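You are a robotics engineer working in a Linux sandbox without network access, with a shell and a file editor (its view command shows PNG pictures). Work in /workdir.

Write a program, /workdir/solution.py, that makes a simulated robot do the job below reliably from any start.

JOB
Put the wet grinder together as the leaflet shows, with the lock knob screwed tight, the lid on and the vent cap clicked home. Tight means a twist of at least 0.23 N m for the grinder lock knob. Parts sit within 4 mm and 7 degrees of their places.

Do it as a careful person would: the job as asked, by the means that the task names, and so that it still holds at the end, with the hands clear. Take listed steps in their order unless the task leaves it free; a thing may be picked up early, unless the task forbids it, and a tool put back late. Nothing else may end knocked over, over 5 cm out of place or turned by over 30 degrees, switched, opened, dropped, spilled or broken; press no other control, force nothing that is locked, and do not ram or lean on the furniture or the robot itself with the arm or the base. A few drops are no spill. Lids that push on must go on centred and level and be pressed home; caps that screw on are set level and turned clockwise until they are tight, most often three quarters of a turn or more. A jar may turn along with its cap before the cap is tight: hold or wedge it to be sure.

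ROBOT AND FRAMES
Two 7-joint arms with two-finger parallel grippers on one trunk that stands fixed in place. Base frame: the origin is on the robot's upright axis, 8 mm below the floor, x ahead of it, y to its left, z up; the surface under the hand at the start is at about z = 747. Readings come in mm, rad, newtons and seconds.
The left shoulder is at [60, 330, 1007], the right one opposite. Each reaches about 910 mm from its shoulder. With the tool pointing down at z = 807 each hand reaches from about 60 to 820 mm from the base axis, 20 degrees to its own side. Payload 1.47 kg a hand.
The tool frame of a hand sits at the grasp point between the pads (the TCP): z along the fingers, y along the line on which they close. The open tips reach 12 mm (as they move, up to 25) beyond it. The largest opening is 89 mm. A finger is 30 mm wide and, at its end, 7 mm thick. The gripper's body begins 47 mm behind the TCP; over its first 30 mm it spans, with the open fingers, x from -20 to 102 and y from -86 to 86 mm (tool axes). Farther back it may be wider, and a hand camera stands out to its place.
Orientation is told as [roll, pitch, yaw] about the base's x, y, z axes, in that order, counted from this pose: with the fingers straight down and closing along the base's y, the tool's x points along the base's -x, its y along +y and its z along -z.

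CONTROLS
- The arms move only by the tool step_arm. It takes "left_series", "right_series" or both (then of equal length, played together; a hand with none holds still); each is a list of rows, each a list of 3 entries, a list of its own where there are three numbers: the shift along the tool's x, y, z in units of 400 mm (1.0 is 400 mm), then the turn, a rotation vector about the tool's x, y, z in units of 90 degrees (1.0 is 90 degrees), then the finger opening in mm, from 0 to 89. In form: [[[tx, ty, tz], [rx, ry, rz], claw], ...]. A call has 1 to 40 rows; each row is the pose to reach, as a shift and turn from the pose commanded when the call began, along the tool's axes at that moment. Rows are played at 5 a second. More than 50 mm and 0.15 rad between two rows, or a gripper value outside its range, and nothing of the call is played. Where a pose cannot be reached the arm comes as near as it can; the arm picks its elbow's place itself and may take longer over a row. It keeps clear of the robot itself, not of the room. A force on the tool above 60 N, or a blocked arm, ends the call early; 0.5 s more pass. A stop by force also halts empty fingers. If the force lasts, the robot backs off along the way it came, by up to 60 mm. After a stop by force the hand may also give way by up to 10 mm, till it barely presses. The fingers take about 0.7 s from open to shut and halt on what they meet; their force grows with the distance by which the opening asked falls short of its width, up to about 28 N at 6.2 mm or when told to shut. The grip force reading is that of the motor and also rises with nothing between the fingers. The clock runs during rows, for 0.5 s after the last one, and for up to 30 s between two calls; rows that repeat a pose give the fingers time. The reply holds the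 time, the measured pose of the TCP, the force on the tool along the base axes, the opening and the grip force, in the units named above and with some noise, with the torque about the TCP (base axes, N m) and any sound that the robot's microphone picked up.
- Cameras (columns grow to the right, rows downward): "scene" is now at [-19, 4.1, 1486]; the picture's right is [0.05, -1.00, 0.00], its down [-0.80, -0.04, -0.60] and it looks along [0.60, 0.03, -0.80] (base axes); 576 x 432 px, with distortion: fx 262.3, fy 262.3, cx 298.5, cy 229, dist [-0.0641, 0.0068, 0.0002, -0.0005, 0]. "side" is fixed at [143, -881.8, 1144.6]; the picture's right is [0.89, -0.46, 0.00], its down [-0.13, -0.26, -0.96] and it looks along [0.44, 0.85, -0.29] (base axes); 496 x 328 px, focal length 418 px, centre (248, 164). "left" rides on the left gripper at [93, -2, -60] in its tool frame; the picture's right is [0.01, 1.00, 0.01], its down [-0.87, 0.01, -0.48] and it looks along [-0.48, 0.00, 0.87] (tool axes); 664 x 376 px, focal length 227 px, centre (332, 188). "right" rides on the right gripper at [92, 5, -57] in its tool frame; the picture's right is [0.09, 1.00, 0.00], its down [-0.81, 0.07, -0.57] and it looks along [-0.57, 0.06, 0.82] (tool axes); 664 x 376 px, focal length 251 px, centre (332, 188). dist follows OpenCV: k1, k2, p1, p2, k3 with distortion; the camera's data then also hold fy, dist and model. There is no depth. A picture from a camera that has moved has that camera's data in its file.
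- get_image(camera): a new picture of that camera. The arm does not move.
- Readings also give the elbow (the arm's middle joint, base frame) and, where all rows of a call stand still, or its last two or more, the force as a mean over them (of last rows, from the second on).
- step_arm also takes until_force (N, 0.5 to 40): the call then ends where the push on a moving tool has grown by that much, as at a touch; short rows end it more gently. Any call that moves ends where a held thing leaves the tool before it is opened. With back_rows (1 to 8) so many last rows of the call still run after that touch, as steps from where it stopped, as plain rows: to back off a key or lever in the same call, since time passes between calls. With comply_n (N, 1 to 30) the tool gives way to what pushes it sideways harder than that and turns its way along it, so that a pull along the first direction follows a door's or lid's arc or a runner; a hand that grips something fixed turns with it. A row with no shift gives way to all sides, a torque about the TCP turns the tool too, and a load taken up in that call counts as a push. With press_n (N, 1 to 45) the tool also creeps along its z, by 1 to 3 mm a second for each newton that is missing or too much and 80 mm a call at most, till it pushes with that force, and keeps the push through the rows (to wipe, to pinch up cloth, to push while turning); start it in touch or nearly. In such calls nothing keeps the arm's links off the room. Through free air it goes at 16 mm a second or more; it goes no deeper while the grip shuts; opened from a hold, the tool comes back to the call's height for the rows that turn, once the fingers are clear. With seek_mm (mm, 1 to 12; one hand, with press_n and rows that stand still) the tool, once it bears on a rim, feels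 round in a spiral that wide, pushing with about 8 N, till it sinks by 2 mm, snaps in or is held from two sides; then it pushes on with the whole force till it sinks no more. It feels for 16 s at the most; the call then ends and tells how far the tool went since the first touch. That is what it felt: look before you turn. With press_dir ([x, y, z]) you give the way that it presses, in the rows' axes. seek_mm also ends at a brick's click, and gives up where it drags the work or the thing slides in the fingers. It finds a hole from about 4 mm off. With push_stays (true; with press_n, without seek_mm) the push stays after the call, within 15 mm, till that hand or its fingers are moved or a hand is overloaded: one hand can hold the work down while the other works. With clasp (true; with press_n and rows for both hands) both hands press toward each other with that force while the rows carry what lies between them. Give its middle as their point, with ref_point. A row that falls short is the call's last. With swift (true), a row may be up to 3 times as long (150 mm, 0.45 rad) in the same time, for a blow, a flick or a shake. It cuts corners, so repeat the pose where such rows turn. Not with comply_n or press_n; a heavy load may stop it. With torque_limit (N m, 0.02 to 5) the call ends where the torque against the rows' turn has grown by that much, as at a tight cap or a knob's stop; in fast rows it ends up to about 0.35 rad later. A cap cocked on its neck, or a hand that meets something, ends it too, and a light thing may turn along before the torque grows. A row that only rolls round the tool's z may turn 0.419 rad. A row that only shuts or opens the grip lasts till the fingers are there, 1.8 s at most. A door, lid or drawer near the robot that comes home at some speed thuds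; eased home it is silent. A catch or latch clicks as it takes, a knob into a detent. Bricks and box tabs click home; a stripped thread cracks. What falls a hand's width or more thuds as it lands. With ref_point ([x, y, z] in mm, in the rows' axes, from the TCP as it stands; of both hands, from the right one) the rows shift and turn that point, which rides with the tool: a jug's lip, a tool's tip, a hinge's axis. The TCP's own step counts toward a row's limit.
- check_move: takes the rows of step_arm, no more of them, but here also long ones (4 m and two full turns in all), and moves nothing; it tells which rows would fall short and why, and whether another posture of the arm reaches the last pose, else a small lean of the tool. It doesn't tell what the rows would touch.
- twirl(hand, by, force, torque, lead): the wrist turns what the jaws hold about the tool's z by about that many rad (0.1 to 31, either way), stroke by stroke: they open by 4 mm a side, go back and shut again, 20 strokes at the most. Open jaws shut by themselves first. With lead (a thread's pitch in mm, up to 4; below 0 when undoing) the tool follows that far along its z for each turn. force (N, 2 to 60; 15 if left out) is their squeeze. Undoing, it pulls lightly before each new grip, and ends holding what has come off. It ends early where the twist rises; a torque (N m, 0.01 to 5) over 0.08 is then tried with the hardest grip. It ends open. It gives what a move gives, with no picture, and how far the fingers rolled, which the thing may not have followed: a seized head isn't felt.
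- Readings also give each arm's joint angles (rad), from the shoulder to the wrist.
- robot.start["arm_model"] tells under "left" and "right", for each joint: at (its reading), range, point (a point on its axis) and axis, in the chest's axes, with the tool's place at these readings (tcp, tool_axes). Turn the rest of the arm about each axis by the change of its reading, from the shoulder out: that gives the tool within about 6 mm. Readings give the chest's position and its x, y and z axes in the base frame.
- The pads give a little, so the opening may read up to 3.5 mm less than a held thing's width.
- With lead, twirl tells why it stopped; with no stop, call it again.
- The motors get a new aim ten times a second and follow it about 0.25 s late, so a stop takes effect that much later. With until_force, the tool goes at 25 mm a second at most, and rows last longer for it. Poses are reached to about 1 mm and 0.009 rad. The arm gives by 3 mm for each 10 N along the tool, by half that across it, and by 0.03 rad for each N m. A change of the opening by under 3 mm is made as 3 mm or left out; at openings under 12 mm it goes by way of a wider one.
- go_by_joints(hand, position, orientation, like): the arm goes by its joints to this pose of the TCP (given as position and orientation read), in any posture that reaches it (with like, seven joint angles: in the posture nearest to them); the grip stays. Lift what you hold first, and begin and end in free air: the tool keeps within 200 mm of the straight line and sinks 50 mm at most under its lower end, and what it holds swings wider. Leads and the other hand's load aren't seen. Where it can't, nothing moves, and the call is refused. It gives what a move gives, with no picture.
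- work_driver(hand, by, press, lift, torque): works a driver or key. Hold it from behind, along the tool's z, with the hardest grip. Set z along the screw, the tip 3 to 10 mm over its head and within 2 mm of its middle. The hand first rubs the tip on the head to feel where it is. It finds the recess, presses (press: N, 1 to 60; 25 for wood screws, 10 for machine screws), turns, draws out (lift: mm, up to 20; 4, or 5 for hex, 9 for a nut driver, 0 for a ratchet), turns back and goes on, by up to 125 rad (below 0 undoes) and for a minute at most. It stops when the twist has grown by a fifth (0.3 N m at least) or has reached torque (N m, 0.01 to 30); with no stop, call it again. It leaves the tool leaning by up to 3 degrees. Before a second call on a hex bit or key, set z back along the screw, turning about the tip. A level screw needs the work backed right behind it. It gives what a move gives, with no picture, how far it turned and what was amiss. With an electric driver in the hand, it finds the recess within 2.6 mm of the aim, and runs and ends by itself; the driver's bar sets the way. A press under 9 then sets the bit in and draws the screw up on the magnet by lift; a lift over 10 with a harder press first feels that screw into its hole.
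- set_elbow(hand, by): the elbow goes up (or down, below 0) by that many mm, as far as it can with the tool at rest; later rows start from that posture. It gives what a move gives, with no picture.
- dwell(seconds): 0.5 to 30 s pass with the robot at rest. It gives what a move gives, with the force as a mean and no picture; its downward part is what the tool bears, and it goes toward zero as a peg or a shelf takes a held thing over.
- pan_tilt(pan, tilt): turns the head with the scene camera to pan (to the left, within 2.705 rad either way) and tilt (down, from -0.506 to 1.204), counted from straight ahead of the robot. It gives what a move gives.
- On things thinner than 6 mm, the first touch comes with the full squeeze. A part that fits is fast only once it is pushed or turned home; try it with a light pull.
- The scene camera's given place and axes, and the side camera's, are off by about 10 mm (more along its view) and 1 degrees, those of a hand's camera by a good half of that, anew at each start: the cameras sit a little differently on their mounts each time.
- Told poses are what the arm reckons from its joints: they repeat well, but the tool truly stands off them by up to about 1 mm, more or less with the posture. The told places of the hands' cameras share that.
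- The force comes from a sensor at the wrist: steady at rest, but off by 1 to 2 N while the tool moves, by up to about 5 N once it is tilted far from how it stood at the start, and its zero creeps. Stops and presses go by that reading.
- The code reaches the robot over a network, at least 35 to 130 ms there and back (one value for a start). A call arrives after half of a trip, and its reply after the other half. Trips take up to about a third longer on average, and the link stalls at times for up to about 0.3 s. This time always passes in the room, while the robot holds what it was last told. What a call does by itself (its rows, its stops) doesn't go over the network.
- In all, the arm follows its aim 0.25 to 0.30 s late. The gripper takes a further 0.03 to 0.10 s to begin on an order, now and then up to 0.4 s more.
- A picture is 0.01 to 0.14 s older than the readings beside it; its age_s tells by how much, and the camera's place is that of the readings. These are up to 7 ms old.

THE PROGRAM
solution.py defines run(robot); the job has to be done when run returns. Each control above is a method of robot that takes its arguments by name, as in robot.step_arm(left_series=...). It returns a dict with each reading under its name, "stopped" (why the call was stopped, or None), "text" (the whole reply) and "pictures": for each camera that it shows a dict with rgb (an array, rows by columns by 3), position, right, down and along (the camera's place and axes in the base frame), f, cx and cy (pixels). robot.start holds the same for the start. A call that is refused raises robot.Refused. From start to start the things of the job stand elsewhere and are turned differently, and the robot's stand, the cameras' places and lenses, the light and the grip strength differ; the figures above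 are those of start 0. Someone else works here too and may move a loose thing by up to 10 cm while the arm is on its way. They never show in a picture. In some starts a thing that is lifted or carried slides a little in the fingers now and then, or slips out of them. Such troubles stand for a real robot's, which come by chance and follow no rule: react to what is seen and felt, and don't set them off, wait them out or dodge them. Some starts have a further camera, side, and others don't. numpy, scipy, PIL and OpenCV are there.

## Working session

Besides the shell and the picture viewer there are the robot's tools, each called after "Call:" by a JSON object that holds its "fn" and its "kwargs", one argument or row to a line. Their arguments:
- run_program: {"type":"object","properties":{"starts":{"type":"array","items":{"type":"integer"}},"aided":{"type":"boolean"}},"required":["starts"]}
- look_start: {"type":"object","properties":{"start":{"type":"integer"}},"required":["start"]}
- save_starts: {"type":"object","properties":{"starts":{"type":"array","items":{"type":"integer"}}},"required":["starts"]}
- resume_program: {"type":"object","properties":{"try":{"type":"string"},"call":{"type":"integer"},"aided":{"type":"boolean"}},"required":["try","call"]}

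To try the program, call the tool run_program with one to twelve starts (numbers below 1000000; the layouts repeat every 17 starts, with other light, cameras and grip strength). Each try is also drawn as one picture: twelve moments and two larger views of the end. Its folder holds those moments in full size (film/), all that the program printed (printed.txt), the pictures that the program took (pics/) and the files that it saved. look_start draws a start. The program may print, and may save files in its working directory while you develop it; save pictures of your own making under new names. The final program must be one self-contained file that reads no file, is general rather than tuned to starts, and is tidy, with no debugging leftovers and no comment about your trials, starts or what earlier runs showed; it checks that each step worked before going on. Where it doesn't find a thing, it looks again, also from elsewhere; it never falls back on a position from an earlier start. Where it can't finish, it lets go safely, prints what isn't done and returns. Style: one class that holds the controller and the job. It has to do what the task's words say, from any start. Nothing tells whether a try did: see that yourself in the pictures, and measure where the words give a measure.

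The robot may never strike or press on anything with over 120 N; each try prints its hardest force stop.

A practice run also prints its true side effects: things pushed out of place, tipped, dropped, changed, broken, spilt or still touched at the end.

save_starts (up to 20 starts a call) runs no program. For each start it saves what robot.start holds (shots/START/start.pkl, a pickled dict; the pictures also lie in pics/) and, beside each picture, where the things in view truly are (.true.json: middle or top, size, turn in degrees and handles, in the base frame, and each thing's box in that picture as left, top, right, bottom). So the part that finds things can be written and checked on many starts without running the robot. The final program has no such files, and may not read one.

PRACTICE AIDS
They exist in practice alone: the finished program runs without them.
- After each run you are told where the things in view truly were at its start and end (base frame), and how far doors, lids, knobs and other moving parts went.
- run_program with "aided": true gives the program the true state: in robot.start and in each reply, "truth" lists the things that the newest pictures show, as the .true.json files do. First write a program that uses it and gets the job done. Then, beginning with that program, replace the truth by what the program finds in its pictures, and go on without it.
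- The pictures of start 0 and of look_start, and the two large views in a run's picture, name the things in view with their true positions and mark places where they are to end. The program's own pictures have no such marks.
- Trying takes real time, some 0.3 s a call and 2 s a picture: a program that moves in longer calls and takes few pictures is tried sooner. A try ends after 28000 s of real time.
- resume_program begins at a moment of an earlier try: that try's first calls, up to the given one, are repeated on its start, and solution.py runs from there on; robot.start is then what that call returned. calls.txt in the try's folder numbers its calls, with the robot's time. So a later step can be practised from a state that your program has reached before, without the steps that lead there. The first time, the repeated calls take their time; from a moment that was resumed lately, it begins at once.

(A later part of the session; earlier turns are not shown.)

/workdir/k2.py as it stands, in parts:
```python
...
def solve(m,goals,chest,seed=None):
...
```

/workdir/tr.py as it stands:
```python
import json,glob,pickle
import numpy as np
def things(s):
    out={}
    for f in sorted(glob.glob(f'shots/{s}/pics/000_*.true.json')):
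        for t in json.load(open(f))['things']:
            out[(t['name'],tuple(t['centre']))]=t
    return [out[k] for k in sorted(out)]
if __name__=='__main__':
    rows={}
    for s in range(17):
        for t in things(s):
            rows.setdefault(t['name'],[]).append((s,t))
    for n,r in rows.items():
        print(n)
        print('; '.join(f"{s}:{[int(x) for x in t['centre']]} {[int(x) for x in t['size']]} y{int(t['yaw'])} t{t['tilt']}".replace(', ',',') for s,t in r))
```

```bash
cd /workdir && head -36 $(ls -d runs/* | tail -1)/printed.txt
```

```text
home 3.0 [ 350.  450. 1080.] [-0.2  0.2 -0.1] [ 0. -2.  4.] None [0.5, 0.2, 0.1] [-0.02, 0.07, 0.0] {}
go [350, -300, 1080] 0 20 [ 0.09 -0.95  0.03  2.56 -0.02  1.19  0.12] [0.] 0.004 2.1 3.6 1054.0
go [420, -30, 950] 0 35 [ 0.65 -0.2   0.16  2.46 -0.79  0.58  1.42] [0.] 0.036 1.5 2.3 950.0
go [420, -30, 900] 0 35 [ 0.68 -0.09  0.11  2.49 -0.99  0.5   1.62] [0.] 0.106 0.7 1.0 900.0
go [420, -30, 850] 0 35 [ 0.71  0.04  0.05  2.48 -1.23  0.44  1.86] [0.] 0.167 0.7 1.1 850.0
go [420, -30, 820] 0 35 [ 0.73  0.13  0.03  2.45 -1.38  0.42  2.02] [0.] 0.006 0.7 1.0 820.0
go [420, -30, 800] 0 35 [ 0.74  0.19  0.02  2.43 -1.47  0.41  2.12] [0.] 0.01 0.7 0.9 800.0
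go [420, -30, 900] 0 10 [ 0.67 -0.    0.07  2.29 -0.17  0.73  0.86] [0.] 0.052 1.3 2.3 800.0
go [500, -55, 880] 0 10 [ 0.56  0.18  0.03  2.13 -0.16  0.69  0.7 ] [0.] 0.026 0.6 1.0 880.0
go [500, -55, 860] 0 10 [ 0.56  0.21  0.02  2.15 -0.17  0.64  0.71] [0.] 0.028 0.5 0.9 860.0
go [500, 16, 900] 90 10 [ 0.54  0.29  0.09  1.9   0.15  0.85 -1.04] [0.] 0.045 1.8 2.7 860.0
go [500, -100, 900] 180 0 [ 0.41  0.16  0.07  2.05 -0.01  0.93 -2.65] [0.] 0.094 1.5 2.6 899.0
go [500, -100, 900] -90 0 [ 0.46  0.16  0.02  2.05 -0.    0.93  2.06] [0.] 0.055 3.6 6.1 900.0
go [500, -100, 1050] 0 35 [ 0.43 -0.29  0.14  2.3  -0.47  0.65  0.88] [0.] 0.043 1.3 2.1 900.0
go [660, 6, 1050] 0 35 [ 0.62  0.36 -0.04  1.54 -0.46  0.76  0.85] [0.] 0.033 0.9 1.6 1050.0
go [660, 6, 1010] 0 35 [ 0.62  0.39 -0.05  1.62 -0.5   0.67  0.9 ] [0.] 0.032 0.5 0.9 1010.0
go [660, 6, 1010] 60 35 [ 0.33  0.39  0.13  1.61  0.47  0.68 -0.91] [0.] 0.055 1.6 2.9 998.0
go [660, -50, 1010] 90 20 [ 0.26  0.58  0.1   1.18  0.29  1.27 -1.3 ] [0.] 0.032 1.0 1.5 1010.0
go [660, -300, 900] 0 30 [ 0.07  0.25 -0.02  2.15 -0.09  0.21  0.13] [0.] 0.01 1.4 2.4 900.0
go [660, 150, 900] 30 30 [ 0.7   0.78 -0.01  1.3  -0.14  0.55  0.27] [0.] 0.52 2.1 1.3 900.0
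go [420, -30, 950] 0 35 [ 0.65 -0.2   0.16  2.46 -0.79  0.58  1.42] [0.] 0.049 2.0 2.2 906.0
move 44.8 [420. -30. 850.] [-0.8  0.  -0.6] [-0.  2.  1.] None [0.0, -0.1, 0.3] [0.0, 0.03, -0.01] {'stops so far': '1, the hardest at 150 N'}
dwell 46.4 [420. -30. 850.] [-0.8 -0.1 -0.3] [-0.  2.  1.] None [0.1, 0.0, 0.3] [-0.01, 0.04, -0.01] {'stops so far': '1, the hardest at 150 N'}
move 47.2 [420. -30. 820.] [0.4 0.4 1. ] [ 2. -0.  2.] None [0.1, -0.3, 0.5] [0.03, 0.02, 0.02] {'stops so far': '1, the hardest at 150 N'}
dwell 48.8 [420. -30. 820.] [-0.1  0.   0.2] [-0.  2.  1.] None [0.2, -0.1, 0.2] [0.0, 0.06, -0.01] {'stops so far': '1, the hardest at 150 N'}
move 49.5 [420.3 -30.  820. ] [-0.4  0.   0.2] [-0.  2.  1.] None [0.0, 0.1, 0.1] [-0.02, 0.01, -0.02] {'stops so far': '1, the hardest at 150 N'}
move 50.3 [420.6 -30.  820. ] [-0.7  0.   0.2] [-0.  2.  1.] None [0.2, -0.2, 0.1] [0.01, 0.04, 0.0] {'stops so far': '1, the hardest at 150 N'}
move 51.1 [421.1 -30.  820. ] [0.1 0.2 0. ] [-0.  2.  1.] None [0.1, -0.1, 0.1] [0.0, 0.03, -0.01] {'stops so far': '1, the hardest at 150 N'}
move 51.9 [420.1 -30.  820. ] [-0.3  0.1  0. ] [-0.  2.  1.] None [0.0, 0.0, 0.1] [-0.01, 0.03, -0.01] {'stops so far': '1, the hardest at 150 N'}
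move 52.7 [420.1 -29.5 820. ] [-0.1 -0.5  0. ] [-0.  2.  1.] None [0.0, -0.2, 0.0] [0.01, 0.02, 0.0] {'stops so far': '1, the hardest at 150 N'}
move 53.5 [420.1 -29.  820. ] [-0.2  0.3  0. ] [-0.  2.  1.] None [0.2, -0.2, 0.1] [0.02, 0.04, 0.01] {'stops so far': '1, the hardest at 150 N'}
move 54.3 [420.1 -30.  820. ] [ 0.   0.4 -0.1] [-0.  2.  1.] None [0.1, 0.0, 0.3] [-0.01, 0.04, -0.01] {'stops so far': '1, the hardest at 150 N'}
move 55.5 [420.1 -30.  810. ] [-0.5 -0.1  0. ] [-0.  4.  1.] None [0.0, -0.1, -0.1] [0.0, 0.0, 0.0] {'stops so far': '1, the hardest at 150 N'}
move 57.2 [420.1 -30.  800. ] [-0.3  0.  -0.5] [-0.  4.  1.] None [0.2, -0.1, 0.1] [0.0, 0.05, 0.0] {'stops so far': '1, the hardest at 150 N'}
move 60.8 [420.1 -30.  780. ] [0.  0.5 7.9] [-0.  4.  1.] stopped in row 15 (right hand): the force on the tool changed by as much as was asked; the commanded pose now lies on the row's line, as far along as the tool got [0.0, 0.0, 0.5] [-0.02, 0.03, -0.02] {'stops so far': '1, the hardest at 150 N'}
move 62.0 [420.1 -29.5 787.9] [0.  0.1 0. ] [0. 0. 0.] None [0.1, 0.1, 0.3] [-0.02, 0.05, -0.02] {'stops so far': '1, the hardest at 150 N'}
```

```bash
mkdir -p /workdir/src && cd /workdir
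cat > src/a_geometry.py <<'E'
"""Puts a wet grinder together with two arms and their hand cameras.

Lengths are in mm, angles in degrees, forces in N, and poses are 4 x 4 matrices.
Sizes of the grinder are nominal: they are multiplied by a scale that is measured.
The grinder's frame has its origin where the shaft's axis meets the work board,
x away from its front, y away from the motor tower and z up. A part's frame sits
in the middle of its bounding box, with z up as it is mounted.
"""
import itertools
from functools import lru_cache
from types import SimpleNamespace as Record

import cv2
import numpy as np
from scipy.optimize import least_squares
from scipy.spatial.transform import Rotation

HANDS = ("left", "right")
UP = np.array([0.0, 0.0, 1.0])
WIDE_OPEN = 89.0

TABLE, DECK, TOWER_TOP, SOCKET_TOP = -11.3, 51.0, 126.0, 134.0
ROUND_TOP, FLATS_TOP, RIM_TOP, SHAFT_TOP = 152.0, 163.0, 171.3, 218.0
SOCKET_Y = -145.5

# half: half sizes; seat: height of the mounted part's middle; hover: height from which
# it is lowered; gates: heights at which it enters something; fall: how far it may slide
# down by itself; lean: the best lean of the hand; dip: how deep the fingertips reach.
KINDS = {
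    "seal": Record(half=(16.9, 16.9, 5.65), seat=56.6, hover=240, gates=(223.6, 168.6), fall=70, lean=38, dip=-4.0),
    "coupling": Record(half=(23.5, 23.5, 8.5), seat=70.8, hover=243, gates=(226.5, 171.5), fall=60, lean=38, dip=-6.5),
    "drum": Record(half=(88.4, 88.4, 46.1), seat=125.3, hover=280, gates=(264.1, 209.1), fall=0, lean=32, dip=-8.0),
    "bush": Record(half=(20.7, 20.7, 5.65), seat=102.9, hover=240, gates=(223.6, 155.0), fall=35, lean=35, dip=-4.0),
    "holder": Record(half=(27.7, 27.7, 27.3), seat=135.8, hover=262, gates=(245.3, 200.0, 176.0, 145.0), fall=0, lean=30, dip=0.0),
    "stone": Record(half=(27.2, 31.0, 31.0), seat=128.5, hover=218, gates=(171.5,), fall=18, lean=5, dip=-9.0),
    "wiper": Record(half=(30.0, 5.65, 31.5), seat=131.0, hover=219, gates=(184.0,), fall=24, lean=15, dip=8.0),
    "keeper": Record(half=(27.2, 27.2, 5.2), seat=168.2, hover=240, gates=(223.2,), fall=0, lean=30, dip=-3.7),
    "spring": Record(half=(8.5, 8.5, 10.35), seat=183.7, hover=245, gates=(228.4,), fall=0, lean=28, dip=-7.0),
    "collar": Record(half=(13.1, 13.1, 5.2), seat=199.2, hover=240, gates=(223.2,), fall=0, lean=26, dip=-3.7),
    "knob": Record(half=(16.9, 16.9, 12.2), seat=216.6, hover=247, gates=(230.2,), fall=0, lean=28, dip=-8.0),
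    "lid": Record(half=(91.0, 91.0, 21.6), seat=186.0, hover=268, gates=(222.0, 193.0), fall=0, lean=32, dip=9.0),
    "vent": Record(half=(23.5, 23.5, 7.5), seat=135.0, hover=160, gates=(141.5,), fall=0, lean=15, dip=-3.0),
}


def pose(rotation=np.eye(3), position=(0, 0, 0)):
    matrix = np.eye(4)
    matrix[:3, :3], matrix[:3, 3] = rotation, position
    return matrix


def shift(x=0.0, y=0.0, z=0.0):
    return pose(position=(x, y, z))


def turn(axis, angle):
    return pose(Rotation.from_euler(axis, angle, degrees=True).as_matrix())


def inverse(frame):
    return pose(frame[:3, :3].T, -frame[:3, :3].T @ frame[:3, 3])


def apply(frames, points):
    """Points of one frame, or of each of a stack of frames, in the outer frame."""
    return points @ np.swapaxes(frames[..., :3, :3], -1, -2) + frames[..., None, :3, 3]


def unit(vectors):
    return vectors / np.maximum(np.linalg.norm(vectors, axis=-1, keepdims=True), 1e-9)


def angle_between(a, b):
    return np.degrees(np.arccos(np.clip(unit(a) @ unit(b), -1, 1)))


def distance(a, b):
    return np.linalg.norm(a[:3, 3] - b[:3, 3])


def heading(frame):
    return np.degrees(np.arctan2(frame[1, 0], frame[0, 0]))


def attitude(azimuth, lean):
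    """A hand that points down, its camera toward the azimuth and its wrist leaning back."""
    return turn("z", azimuth) @ turn("y", -lean) @ turn("x", 180)


def circle(radius, z, count):
    angles = (np.arange(count) + 0.5) * 2 * np.pi / count
    return np.c_[radius * np.cos(angles), radius * np.sin(angles), np.full(count, z)]


def box_points(low, high, spacing):
    axes = [np.linspace(a, b, int(np.ceil(abs(b - a) / spacing)) + 1) for a, b in zip(low, high)]
    grid = np.stack(np.meshgrid(*axes), -1).reshape(-1, 3)
    return grid[(np.isclose(grid, low) | np.isclose(grid, high)).any(1)]


def tip_reach(opening):
    """How far the fingertips stand beyond the tool's origin."""
    return np.sqrt(54.9 ** 2 - (opening / 2 - 9) ** 2) - 29.9


@lru_cache(maxsize=None)
def hand_points(opening):
    """Points on the skin of a hand with its camera, in the tool's frame."""
    y, z = opening / 2, tip_reach(opening)
    knuckle = np.array([0, y + 51 - opening * 0.11, z - 66 - opening * 0.18])
    link = np.linspace((0, y + 15, z - 43), knuckle, 9)
    finger = np.vstack([
        box_points((-15, y, z - 50), (15, y + 7, z), 5.1),
        box_points((-8, y + 7, z - 38), (8, y + 13, z - 13), 6.3),
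        box_points((-15, y + 8, z - 56), (15, y + 18, z - 38), 7.6),
        link + (10, 0, 0), link, link - (10, 0, 0)])
    body = box_points((-1, -52, -150), (1, 52, -45), 8)
    body = np.vstack([body * (k, 1, 1) for k in (1, 0.6, 0.2)])
    body = body[(abs(body[:, 0]) == 1) | (body[:, 2] == -45) | (abs(body[:, 1]) == 52)]
    taper = (-45 - body[:, 2]) / 105
    body[:, 0] *= np.where(body[:, 0] > 0, 30 + 8 * taper, 20 + 18 * taper)
    camera = apply(shift(93, 0, -78) @ turn("y", -32), box_points((-19, -20, -17), (19, 20, 17), 8))
    strut = np.vstack([np.linspace((38, k, -113), (82, k, -86), 9) for k in (-7, 0, 7)])
    back = box_points((-58, -17, -118), (-30, 17, -80), 8)
    return np.vstack([finger, finger * (1, -1, 1), body, camera, strut, back]).astype(np.float32)


def prism(frame, half_x, half_y, top, corner=0.0, wall=None):
    """An upright obstacle with a rounded rectangle as its plan, hollow if it has a wall."""
    angle = np.radians(heading(frame))
    axes = np.array([[np.cos(angle), -np.sin(angle)], [np.sin(angle), np.cos(angle)]])
    return Record(middle=frame[:2, 3].copy(), axes=axes, half=np.array([half_x, half_y]),
                  top=top, corner=corner, wall=wall)


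def gaps(points, solids, most=60.0):
    """Each point's distance from the nearest solid, negative inside it."""
    flat = points.reshape(-1, 3)
    result = np.full(len(flat), most)
    for solid in solids:
        near = np.flatnonzero(flat[:, 2] < solid.top + most)
        plan = abs((flat[near, :2] - solid.middle) @ solid.axes) - solid.half
        close = np.maximum(plan[:, 0], plan[:, 1]) < most
        near, (u, v) = near[close], plan[close].T + solid.corner
        side = np.hypot(np.maximum(u, 0), np.maximum(v, 0)) + np.minimum(np.maximum(u, v), 0) - solid.corner
        if solid.wall:
            side = abs(side + solid.wall / 2) - solid.wall / 2
        above = flat[near, 2] - solid.top
        gap = np.hypot(np.maximum(side, 0), np.maximum(above, 0)) + np.minimum(np.maximum(side, above), 0)
        result[near] = np.minimum(result[near], gap)
    return result.reshape(points.shape[:-1])


def forward(arm, joints):
    """Tool poses, joint points and joint axes for rows of joint angles."""
    count = len(joints)
    rotation, offset = np.tile(np.eye(3), (count, 1, 1)), np.zeros((count, 3))
    points, axes = [], []
    for point, axis, angles in zip(arm.points, arm.axes, (joints - arm.at).T):
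        points.append(rotation @ point + offset)
        axes.append(rotation @ axis)
        cross, angles = np.cross(np.eye(3), axis), angles[:, None, None]
        rotation = rotation @ (np.eye(3) + np.sin(angles) * cross + (1 - np.cos(angles)) * (cross @ cross))
        offset = points[-1] - rotation @ point
    frames = np.tile(np.eye(4), (count, 1, 1))
    frames[:, :3, :3], frames[:, :3, 3] = rotation, offset
    return frames @ arm.tool, np.stack(points, 1), np.stack(axes, 1)


def postures(arm, goals):
    """Elbow-up joint angles for tool poses, and whether each pose is well within reach."""
    goals = np.reshape(goals, (-1, 4, 4))
    flange = goals[:, :3, 3] - 247 * goals[:, :3, 2] - arm.points[0]
    bearing = np.arctan2(flange[:, 1], flange[:, 0])
    roll = (bearing - np.arctan2(goals[:, 0, 1], -goals[:, 1, 1]) + np.pi) % (2 * np.pi) - np.pi
    joints = np.tile([0, 0, 0, 1.9, 0, 0.9, 0], (len(goals), 1))
    joints[:, [0, 6]] = np.sign(arm.axes[0, 2]) * np.c_[bearing, roll]
    low, high = arm.limits[:, 0] + (0.2, 0.2, 0.2, 0.45, 0.2, 0.2, 0.2), arm.limits[:, 1] - 0.2
    relax = np.array([0.04, 0, 0.4, 0, 0.12, 0, 0.03])
    for step in range(34):
        frames, points, axes = forward(arm, joints)
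        twist = Rotation.from_matrix(goals[:, :3, :3] @ frames[:, :3, :3].transpose(0, 2, 1))
        error = np.c_[(goals[:, :3, 3] - frames[:, :3, 3]) / 300, twist.as_rotvec()]
        columns = np.concatenate([np.cross(axes, frames[:, None, :3, 3] - points) / 300, axes], 2)
        jacobian = columns.transpose(0, 2, 1)
        drift = -relax * joints * (step < 24)
        wanted = error[..., None] - jacobian @ drift[..., None]
        change = drift + (columns @ np.linalg.solve(jacobian @ columns + 0.002 * np.eye(6), wanted))[..., 0]
        joints = np.clip(joints + change / np.maximum(1, abs(change).max(1, keepdims=True) / 0.4), low, high)
    return joints, np.linalg.norm(error, axis=1) < 0.002


def symmetries(kind):
    """The turns that leave a part as it was."""
    if kind == "wiper":
        return np.array([pose()])
    if kind == "holder":
        return np.array([pose(), turn("z", 180)])
    if kind == "stone":
        return np.array([turn("x", angle) for angle in range(-180, 180, 6)])
    return np.array([turn("z", angle) for angle in range(-180, 180, 15)])


def grasps(kind, scale):
    """Ways to hold a part: the tool's pose in the part's frame, the width and a cost."""
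    spec = KINDS[kind]
    width = {"drum": 22.0, "lid": 47.0}.get(kind, 2 * spec.half[1]) * scale
    sides = {"holder": ((0, 0), (90, 0)),
             "stone": ((0, -2), (0, 5), (180, -6), (180, -14)),
             "wiper": ((0, -4), (0, -14), (180, -6), (180, -16))}.get(kind, ((0, 0),))
    leans = sorted({spec.lean, *range(-30, 65, 5)})
    rise = min(5.0, 0.22 * (spec.half[2] - spec.dip))
    found = []
    for (azimuth, along), lean in itertools.product(sides, leans):
        sign = 1 if lean >= 0 else -1
        behind = sign * min(15.0, rise / max(np.tan(np.radians(abs(lean))), 1e-6))
        corner = shift(along * scale, 0, spec.dip * scale) @ turn("z", azimuth) @ shift(-behind)
        tool = corner @ attitude(0, lean) @ shift(sign * 15, 0, -tip_reach(width))
        found.append(Record(tool=tool, width=width, lean=lean,
                            cost=((lean - spec.lean) / 15) ** 2 + abs(along + 4) / 20))
    return found
E
cat > src/c_arm.py <<'E'


class Assembler:
    """The controller of the two arms, and the job."""

    def __init__(self, robot):
        self.robot = robot
        self.state = dict(robot.start)
        self.arms = {hand: self.read_arm(hand) for hand in HANDS}
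        self.scale = 1.03
        self.base = None
        self.parts = []
        self.heard = ""

    # Readings and plain moves

    def read_arm(self, hand):
        model, chest = self.state["arm_model"][hand], np.array(self.state["chest position"])
        axes = Rotation.from_matrix(np.array(model["tool_axes"]).T).as_matrix()
        side = 1 if hand == "left" else -1
        return Record(name=hand, at=np.array(model["at"]), limits=np.array(model["range"]),
                      points=model["point"] + chest, axes=unit(np.array(model["axis"])),
                      tool=pose(axes, model["tcp"] + chest), aim=self.tool(hand), claw=WIDE_OPEN,
                      rest=shift(370, side * 440, 1080) @ attitude(side * 15, 25), side=side,
                      held=None, hold=None, bias=np.zeros(3))

    def tool(self, hand):
        angles = Rotation.from_euler("xyz", self.state[hand + "_orientation"])
        return pose(angles.as_matrix() @ np.diag([-1.0, 1.0, -1.0]), self.state[hand + "_position"])

    def reading(self, arm, name):
        return np.array(self.state[f"{arm.name}_{name}"], float)

    def call(self, control, **arguments):
        reply = getattr(self.robot, control)(**arguments)
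        self.state.update(reply)
        self.heard += " ".join(str(value) for key, value in reply.items() if "sound" in key or "heard" in key)
        return reply

    def glide(self, arm, goal, speed=150.0, claw=None, wait=0, spin=35.0, **stops):
        """Moves the tool along a straight line. Tells whether it was played to its end."""
        arm.claw = arm.claw if claw is None else float(np.clip(claw, 0, WIDE_OPEN))
        start, step = arm.aim, inverse(arm.aim) @ goal
        way, twist = step[:3, 3], Rotation.from_matrix(step[:3, :3]).as_rotvec(degrees=True)
        seconds = max(np.linalg.norm(way) / speed, np.linalg.norm(twist) / spin)
        count = int(np.clip(np.ceil(5 * seconds), 1, 40 - wait))
        shares = np.minimum(np.arange(1, count + wait + 1) / count, 1)
        rows = [[(way * k / 400).tolist(), (twist * k / 90).tolist(), arm.claw] for k in shares]
        reply = self.call("step_arm", **{arm.name + "_series": rows}, **stops)
        if not reply["stopped"] and "out of reach" not in reply["text"]:
            arm.aim = goal
            return True
        arm.aim = self.tool(arm.name)
        return False

    def nudge(self, arm, way, **options):
        return self.glide(arm, shift(*way) @ arm.aim, **options)

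    def grip(self, arm, opening):
        self.glide(arm, arm.aim, claw=opening, wait=2)
        return float(self.reading(arm, "opening"))

    def feel(self, arm):
        """The force on the tool at rest."""
        self.glide(arm, arm.aim, wait=1)
        return self.reading(arm, "ft_force")

    def settle(self, arm, goal):
        """Brings the tool to a pose in free air as exactly as the joints allow."""
        self.glide(arm, goal, speed=80, wait=1)
        for _ in range(2):
            miss = goal[:3, 3] - self.tool(arm.name)[:3, 3]
            if np.linalg.norm(miss) < 0.55:
                break
            self.nudge(arm, miss * (0.7 if np.linalg.norm(miss) < 1.5 else 1), wait=1)

    # The room

    def place(self, x=0.0, y=0.0, z=0.0):
        """A frame at nominal coordinates of the grinder."""
        return self.base @ shift(x * self.scale, y * self.scale, z * self.scale)

    def level(self, height):
        return self.base[2, 3] + height * self.scale

    def skin(self, kind):
        """Points on the outside of a part, in its frame."""
        half = np.array(KINDS[kind].half) * self.scale
        if kind in ("wiper", "holder"):
            return box_points(-half, half, 12)
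        if kind == "stone":
            rings = [circle(half[1], -half[0], 24), circle(half[1], 15 * self.scale, 24), circle(9, half[0], 8)]
            return apply(turn("y", 90), np.vstack(rings))
        radii = np.arange(half[0], 0, -14)
        return np.vstack([circle(r, z, int(r / 2) + 8) for r in radii for z in (-half[2], half[2])])

    def solids(self, without=None):
        """Upright prisms round the table, the grinder, the leaflet and the parts."""
        fixed = [(-81, -35, 900, 1500, TABLE, 0), (-81, -35.4, 196.5, 374.5, 0, 0),
                 (0, -46.9, 94, 145.5, DECK, 25), (-3, SOCKET_Y, 79, 41, TOWER_TOP, 8),
                 (0, SOCKET_Y, 21.3, 21.3, SOCKET_TOP, 21.3), (0, 0, 7.5, 7.5, FLATS_TOP, 7.5),
                 (0, 0, 3.8, 3.8, SHAFT_TOP, 3.8), (-161, -130.5, 28, 9, 13, 0), (-161, -84, 28, 9, 13, 0),
                 (-159, 4, 24, 18, 7, 0), (-159, 101, 24, 18, 7, 0),
                 (240, -25, 105, 230, 70, 0), (260, -25, 85, 230, 160, 0), (285, -25, 60, 230, 260, 0)]
        s = self.scale
        found = [prism(self.place(x, y), a * s, b * s, self.level(top), r * s) for x, y, a, b, top, r in fixed]
        for part in self.parts:
            if part is without or part.pose is None or any(arm.held is part for arm in self.arms.values()):
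                continue
            points = apply(part.pose, self.skin(part.kind))
            flattest = part.pose[:3, np.argmin(abs(part.pose[2, :3]) + (0, 0.1, 0.1))]
            frame = shift(*part.pose[:3, 3]) @ turn("z", np.degrees(np.arctan2(flattest[1], flattest[0])))
            a, b, _ = abs(apply(inverse(frame), points)).max(0)
            round_plan = part.kind not in ("wiper", "holder", "stone") and abs(part.pose[2, 2]) > 0.7
            wall = 4.0 if part.kind == "drum" and part.pose[2, 2] > 0.99 else None
            found.append(prism(frame, a, b, points[:, 2].max(), min(a, b) if round_plan else 0, wall))
        return found

    def clearance(self, tools, opening, solids, load=None):
        """How far the hand, with its load, stays from the solids at each of these poses."""
        points = hand_points(round(opening))
        points = points if load is None else np.vstack([points, load])
        return gaps(apply(np.reshape(tools, (-1, 4, 4)), points), solids, 30.0).min(1)

    def link_clearance(self, arm, joints, solids):
        """How far the wrist and the forearm stay from the solids and from the arm's own foot."""
        tools, points, _ = forward(arm, joints)
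        spine = [tools[:, :3, 3] - 190 * tools[:, :3, 2], tools[:, :3, 3] - 250 * tools[:, :3, 2],
                 points[:, 5], (points[:, 5] + points[:, 3]) / 2, points[:, 3]]
        foot = prism(shift(*arm.points[0]), 85, 85, arm.points[0, 2] + 60, 85)
        room = gaps(np.stack(spine, 1), solids, 90.0) - (45, 50, 55, 55, 60)
        own = gaps(np.stack(spine[:3], 1), [foot], 90.0) - 55
        return np.minimum(room.min(1), own.min(1))

    def strain(self, arm, tools, solids):
        """A cost of each tool pose for the arm: infinite where it can't take it."""
        joints, reached = postures(arm, tools)
        cost = (joints ** 2) @ (0, 0, 0.5, 0, 0.15, 0, 0.06) + 4 * np.maximum(0, 1.0 - joints[:, 3]) ** 2
        cost += 10 * np.maximum(0, joints[:, 3] - 2.6) ** 2 + 2 * np.maximum(0, 0.3 - abs(joints[:, 5]))
        return np.where(reached & (self.link_clearance(arm, joints, solids) > 10), cost, np.inf)

    def travel(self, arm, goal):
        """Takes the hand through free air to a pose, over whatever stands between."""
        for other in self.arms.values():
            if other is not arm and distance(other.aim, other.rest) > 30 and goal is not arm.rest:
                self.travel(other, other.rest)
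        solids = self.solids()
        load = apply(arm.hold, self.skin(arm.held.kind)) if arm.held else None
        stops = [arm.aim, goal, arm.rest]
        for end, height in itertools.product((arm.aim, goal), (110, 170, 230, 290, 350)):
            if self.level(height) > end[2, 3] + 10:
                stops.append(shift(z=self.level(height) - end[2, 3]) @ end)
        for y, height in itertools.product((40, 240), (290, 370)):
            stops.append(shift(450, arm.side * y, self.level(height)) @ attitude(-arm.side * 15, 30))
        joints, reached = postures(arm, stops)
        joints[0], reached[0] = self.reading(arm, "joint angles"), True
        room = self.clearance(stops, arm.claw, solids, load)

        @lru_cache(maxsize=None)
        def free(a, b):
            path = np.linspace(joints[a], joints[b], 8 + int(distance(stops[a], stops[b]) / 15
                                                              + 6 * abs(joints[a] - joints[b]).max()))
            tools = forward(arm, path)[0]
            spots = tools[:, :3, 3]
            from_ends = [room[k] - 2 + 0.15 * np.linalg.norm(spots - stops[k][:3, 3], axis=1) for k in (a, b)]
            straight = np.linspace(spots[0], spots[-1], len(spots))
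            return (np.linalg.norm(spots - straight, axis=1).max() < 150
                    and spots[:, 2].min() > straight[:, 2].min() - 35
                    and self.link_clearance(arm, path, solids).min() > 0
                    and (self.clearance(tools, arm.claw, solids, load) >= np.minimum(np.min(from_ends, 0), 22)).all())

        def length(route):
            return sum(0.6 + abs(joints[a] - joints[b]).max() + distance(stops[a], stops[b]) / 200
                       for a, b in itertools.pairwise(route))

        between = [k for k in range(2, len(stops)) if reached[k] and room[k] > 22]
        routes = [(0, *middle, 1) for count in range(4) for middle in itertools.permutations(between, count)]
        route = next((r for r in sorted(routes, key=length) if all(free(*leg) for leg in itertools.pairwise(r))), None)
        if route is None or not reached[1]:
            raise RuntimeError(f"the {arm.name} hand has no free way")
        for k in route[1:]:
            self.swing(arm, stops[k], joints[k])

    def swing(self, arm, goal, joints):
        angles = Rotation.from_matrix(goal[:3, :3] @ np.diag([-1.0, 1.0, -1.0])).as_euler("xyz")
        reply = self.call("go_by_joints", hand=arm.name, position=goal[:3, 3].tolist(),
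                          orientation=angles.tolist(), like=joints.tolist())
        arm.aim = self.tool(arm.name) if reply["stopped"] else goal
        if reply["stopped"]:
            raise RuntimeError(f"the {arm.name} hand was stopped on its way")
E
cat > src/e_job.py <<'E'

    # Choosing a grasp

    def seat(self, kind, slot=0):
        """The pose of a mounted part; slot is the side of the holder, as an angle."""
        height = KINDS[kind].seat
        if kind in ("stone", "wiper"):
            radius = {"stone": 46.5, "wiper": 48.4}[kind] * self.scale
            return self.place(z=height) @ turn("z", slot) @ shift(radius) @ turn("z", 180)
        return self.place(y=SOCKET_Y if kind == "vent" else 0, z=height)

    def options(self, arm, part, frame, holds, spare, rise, fall=0):
        """For each hold the cheapest tool pose at a frame: its cost, the pose, and the height short of it."""
        solids, turns = self.solids(without=part), symmetries(part.kind)
        tools = np.array([frame @ turns @ hold.tool for hold in holds])
        costs = np.full(tools.shape[:2], np.inf)
        down = tools[..., 2, 2] < -0.4
        if down.any():
            costs[down] = np.maximum(self.strain(arm, tools[down], solids),
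                                     self.strain(arm, shift(z=rise) @ tools[down], solids))
        found = []
        for hold, choices, cost in zip(holds, tools, costs):
            best = Record(cost=np.inf, tool=None, short=0)
            for short in np.linspace(0, fall, 1 + int(fall / 6)):
                some = np.flatnonzero(cost + 3 * short / max(fall, 1) < best.cost)
                if len(some):
                    room = self.clearance(shift(z=short) @ choices[some], min(hold.width + spare, WIDE_OPEN), solids[2:])
                    ground = self.clearance(shift(z=short) @ choices[some], hold.width, solids[:2])
                    total = cost[some] + 3 * short / max(fall, 1) + np.maximum(0, 8 - room) ** 2 / 12
                    total[(room < 1.5) | (ground < 0)] = np.inf
                    if total.min() < best.cost:
                        best = Record(cost=total.min(), tool=choices[some[total.argmin()]], short=short, room=room[total.argmin()])
            found.append(best)
        return found

    def plan(self, part, seat):
        spec = KINDS[part.kind]
        holds = [h for h in grasps(part.kind, self.scale) if h.cost < 8]
        best = None
        for arm in self.arms.values():
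            takes = self.options(arm, part, part.pose, holds, 14, 60)
            gives = self.options(arm, part, seat, holds, 6, (spec.hover - spec.seat) * self.scale, spec.fall)
            for hold, take, give in zip(holds, takes, gives):
                cost = hold.cost + take.cost + give.cost
                if cost < (best.cost if best else np.inf):
                    best = Record(cost=cost, arm=arm, hold=hold, take=take, give=give)
        return best
E
cat > build.py <<'E'
import glob
s=''.join(open(f).read() for f in sorted(glob.glob('/workdir/src/*.py')))
open('/workdir/core.py','w').write(s)
E
cat > truthlib.py <<'E'
import numpy as np
from core import *
np.set_printoptions(precision=2,suppress=True,linewidth=170)
NAMES={'blue shaft seal':'seal','black drive coupling':'coupling','steel grinder drum':'drum','red thrust bush':'bush','white stone holder':'holder','roller stone':'stone','blue batter wiper':'wiper','yellow keeper disc':'keeper','pressure spring':'spring','brass spring collar':'collar','grinder lock knob':'knob','clear grinder lid':'lid','white vent cap':'vent'}
def true_base(T):
    s=np.mean([t['size'][0]/n for t in T for k,n in (('drum',176.3),('lid',182),('base',291),('board',749)) if t['name'].endswith(k)])
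    for t in T:
        if t['name'].endswith('base'): return shift(*t['centre'][:2],t['centre'][2]-109.3*s)@turn('z',t['yaw']+90)@shift(0,46.9*s),s
    for t in T:
        if t['name'].endswith('board'): return shift(*t['centre'][:2],t['centre'][2]-.9*s)@turn('z',t['yaw']+90)@shift(81*s,35.4*s),s
    st=[t for t in T if t['name']=='roller stone'];c=np.mean([t['centre'] for t in st],0)
    yaw=np.mean([(t['yaw']+90)%180-90 for t in st])
    return shift(c[0],c[1],c[2]-31*s)@turn('z',yaw)@shift(159*s,-52.4*s),s
def true_pose(t,base,s):
    k=NAMES[t['name']]
    P=shift(*t['centre'])@turn('z',t['yaw']+{'stone':90,'wiper':180}.get(k,0))
    if k not in('stone','wiper') and t['tilt']>2:
        q=(inverse(base)@P)[:2,3]/s+(81,35.4);e=abs(q)-(196.5,374.5);i=np.argmax(e)
        out=base[:3,i]*np.sign(q[i])
        P[:3,:3]=Rotation.from_rotvec(np.cross(UP,out)*np.radians(t['tilt'])).as_matrix()@P[:3,:3]
    return k,P
def desc(T):
    z=T[:3,2];return f"{T[:3,3].round(1)} az {np.degrees(np.arctan2(T[0,1],-T[1,1])):.0f} lean {np.degrees(np.arcsin(T[2,0])):.0f} roll {np.degrees(np.arcsin(T[2,1])):.0f}"
E
cat > tplan.py <<'E'
import pickle,time,sys
from truthlib import *
from tr import things
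for s in map(int,sys.argv[1:]):
    A=Assembler(Record(start=pickle.load(open(f'shots/{s}/start.pkl','rb'))))
    T=things(s);A.base,A.scale=true_base(T);print(s,A.base[:3,3],heading(A.base),A.scale)
    for t in T:
        if t['name'] in NAMES:
            k,P=true_pose(t,A.base,A.scale);A.parts.append(Record(kind=k,pose=P,done=False))
    for k,slot in [('seal',0),('coupling',0),('drum',0),('bush',0),('holder',0),('stone',90),('stone',-90),('wiper',0),('wiper',180),('keeper',0),('spring',0),('collar',0),('knob',0),('vent',0),('lid',0)]:
        seat=A.seat(k,slot);t0=time.time()
        p=max([p for p in A.parts if p.kind==k and not p.done],key=lambda p:p.pose[:3,0]@seat[:3,0]+p.pose[1,3]/100)
        b=A.plan(p,seat)
        print('  ',k,slot,*( (b.arm.name,round(b.cost,1),desc(b.take.tool).split(']')[1],round(b.take.room),'->',desc(b.give.tool).split(']')[1],round(b.give.room),'short',round(b.give.short)) if b else ('NONE',)),round(time.time()-t0,1))
        p.pose=seat;p.done=True
E
python3 build.py && python3 tplan.py 0 1 10
```

```text
0 [659.82   5.87 758.76] -1.0 0.9994327850255247
   seal 0 right 2.5  az 40 lean 38 roll 0 22 ->  az 74 lean 38 roll 0 7 short 45 1.4
   coupling 0 right 2.6  az 170 lean 15 roll 4 30 ->  az -1 lean 38 roll 0 8 short 36 1.3
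   drum 0 left 0.8  az 44 lean 35 roll 0 30 ->  az -1 lean 35 roll 0 7 short 0 0.6
   bush 0 right 2.6  az -4 lean 40 roll 0 30 ->  az 59 lean 40 roll 0 8 short 21 1.2
   holder 0 left 1.0  az -15 lean 40 roll 0 30 ->  az -1 lean 40 roll 0 11 short 0 0.3
   stone 90 left 1.0  az -91 lean 0 roll -18 13 ->  az -91 lean 0 roll 0 6 short 0 3.5
   stone -90 right 1.0  az 89 lean 0 roll 12 16 ->  az 89 lean 0 roll 0 6 short 0 3.7
   wiper 0 NONE 0.5
   wiper 180 right 0.2  az -1 lean 10 roll 0 12 ->  az -1 lean 10 roll 0 7 short 0 0.5
   keeper 0 left 2.4  az -32 lean 25 roll 0 6 ->  az -1 lean 25 roll 0 3 short 0 0.8
   spring 0 left 2.0  az -52 lean 28 roll 0 29 ->  az -31 lean 28 roll 0 3 short 0 0.8
   collar 0 right 0.5  az -77 lean 25 roll 0 22 ->  az 29 lean 25 roll 0 9 short 0 0.8
   knob 0 left 0.5  az 176 lean 18 roll 1 30 ->  az -31 lean 28 roll 0 10 short 0 0.9
   vent 0 left 0.9  az -54 lean 20 roll 0 30 ->  az -31 lean 20 roll 0 5 short 0 1.0
   lid 0 right 0.5  az -42 lean 30 roll 0 30 ->  az 29 lean 30 roll 0 10 short 0 0.7
1 [750.56 -19.1  750.88] -3.0000000000000004 1.0441017121698482
   seal 0 right 3.0  az 167 lean 6 roll 7 30 ->  az -3 lean 38 roll 0 6 short 51 1.0
   coupling 0 left 2.8  az -92 lean 38 roll 0 12 ->  az -48 lean 38 roll 0 7 short 42 1.0
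   drum 0 left 0.5  az -29 lean 35 roll 0 30 ->  az -33 lean 35 roll 0 7 short 0 0.5
   bush 0 left 3.2  az -101 lean 40 roll 0 30 ->  az -48 lean 40 roll 0 9 short 28 0.9
   holder 0 left 1.2  az -131 lean 40 roll 0 30 ->  az -3 lean 40 roll 0 11 short 0 0.3
   stone 90 right 6.4  az 87 lean 15 roll 12 9 ->  az 87 lean 14 roll 18 3 short 18 3.2
   stone -90 right 7.0  az 86 lean 5 roll 18 12 ->  az 87 lean 5 roll 12 2 short 18 3.3
   wiper 0 NONE 0.4
   wiper 180 right 0.5  az -4 lean 10 roll 0 7 ->  az -3 lean 10 roll 0 8 short 0 0.5
   keeper 0 left 1.9  az -21 lean 30 roll 0 9 ->  az -3 lean 30 roll 0 4 short 0 0.7
   spring 0 right 2.2  az -64 lean 25 roll 0 30 ->  az 27 lean 25 roll 0 4 short 0 0.7
   collar 0 left 0.3  az -62 lean 30 roll 0 30 ->  az -33 lean 30 roll 0 8 short 0 0.8
   knob 0 right 0.6  az -107 lean 28 roll 0 30 ->  az 27 lean 28 roll 0 10 short 0 0.7
   vent 0 right 0.8  az -23 lean 15 roll 0 30 ->  az 12 lean 15 roll 0 5 short 0 0.9
   lid 0 right 0.4  az -39 lean 30 roll 0 30 ->  az 27 lean 30 roll 0 10 short 0 0.6
10 [588.2  133.67 756.05] 3.0000000000000004 1.0526249804535013
   seal 0 right 2.9  az 70 lean 45 roll 0 30 ->  az 48 lean 45 roll 0 7 short 51 1.6
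   coupling 0 left 2.5  az -55 lean 40 roll 0 29 ->  az -27 lean 40 roll 0 7 short 42 1.5
   drum 0 left 1.0  az 106 lean 35 roll 0 30 ->  az 3 lean 35 roll 0 7 short 0 0.6
   bush 0 right 3.3  az -13 lean 40 roll 0 30 ->  az 78 lean 40 roll 0 9 short 28 1.2
   holder 0 right 1.0  az 97 lean 40 roll 0 15 ->  az 3 lean 40 roll 0 11 short 0 0.3
   stone 90 left 1.1  az 93 lean 0 roll -12 10 ->  az -87 lean 0 roll 0 6 short 0 3.5
   stone -90 right 1.1  az 98 lean 5 roll 12 12 ->  az 93 lean 5 roll 0 5 short 0 3.8
   wiper 0 left 1.4  az -177 lean 10 roll 0 5 ->  az 3 lean 10 roll 0 8 short 0 0.5
   wiper 180 left 0.5  az 2 lean 10 roll 0 6 ->  az 3 lean 10 roll 0 8 short 0 0.6
   keeper 0 left 2.3  az -2 lean 25 roll 0 17 ->  az 3 lean 25 roll 0 3 short 0 0.9
   spring 0 left 1.9  az -46 lean 25 roll 0 30 ->  az -27 lean 25 roll 0 4 short 0 0.9
   collar 0 left 0.5  az -15 lean 25 roll 0 30 ->  az -27 lean 25 roll 0 9 short 0 1.0
   knob 0 left 0.5  az 28 lean 28 roll 0 7 ->  az -27 lean 28 roll 0 10 short 0 0.9
   vent 0 left 1.2  az -81 lean 15 roll 0 30 ->  az -27 lean 15 roll 0 5 short 0 0.9
   lid 0 left 0.2  az -44 lean 32 roll 0 30 ->  az -27 lean 32 roll 0 10 short 0 0.7
```

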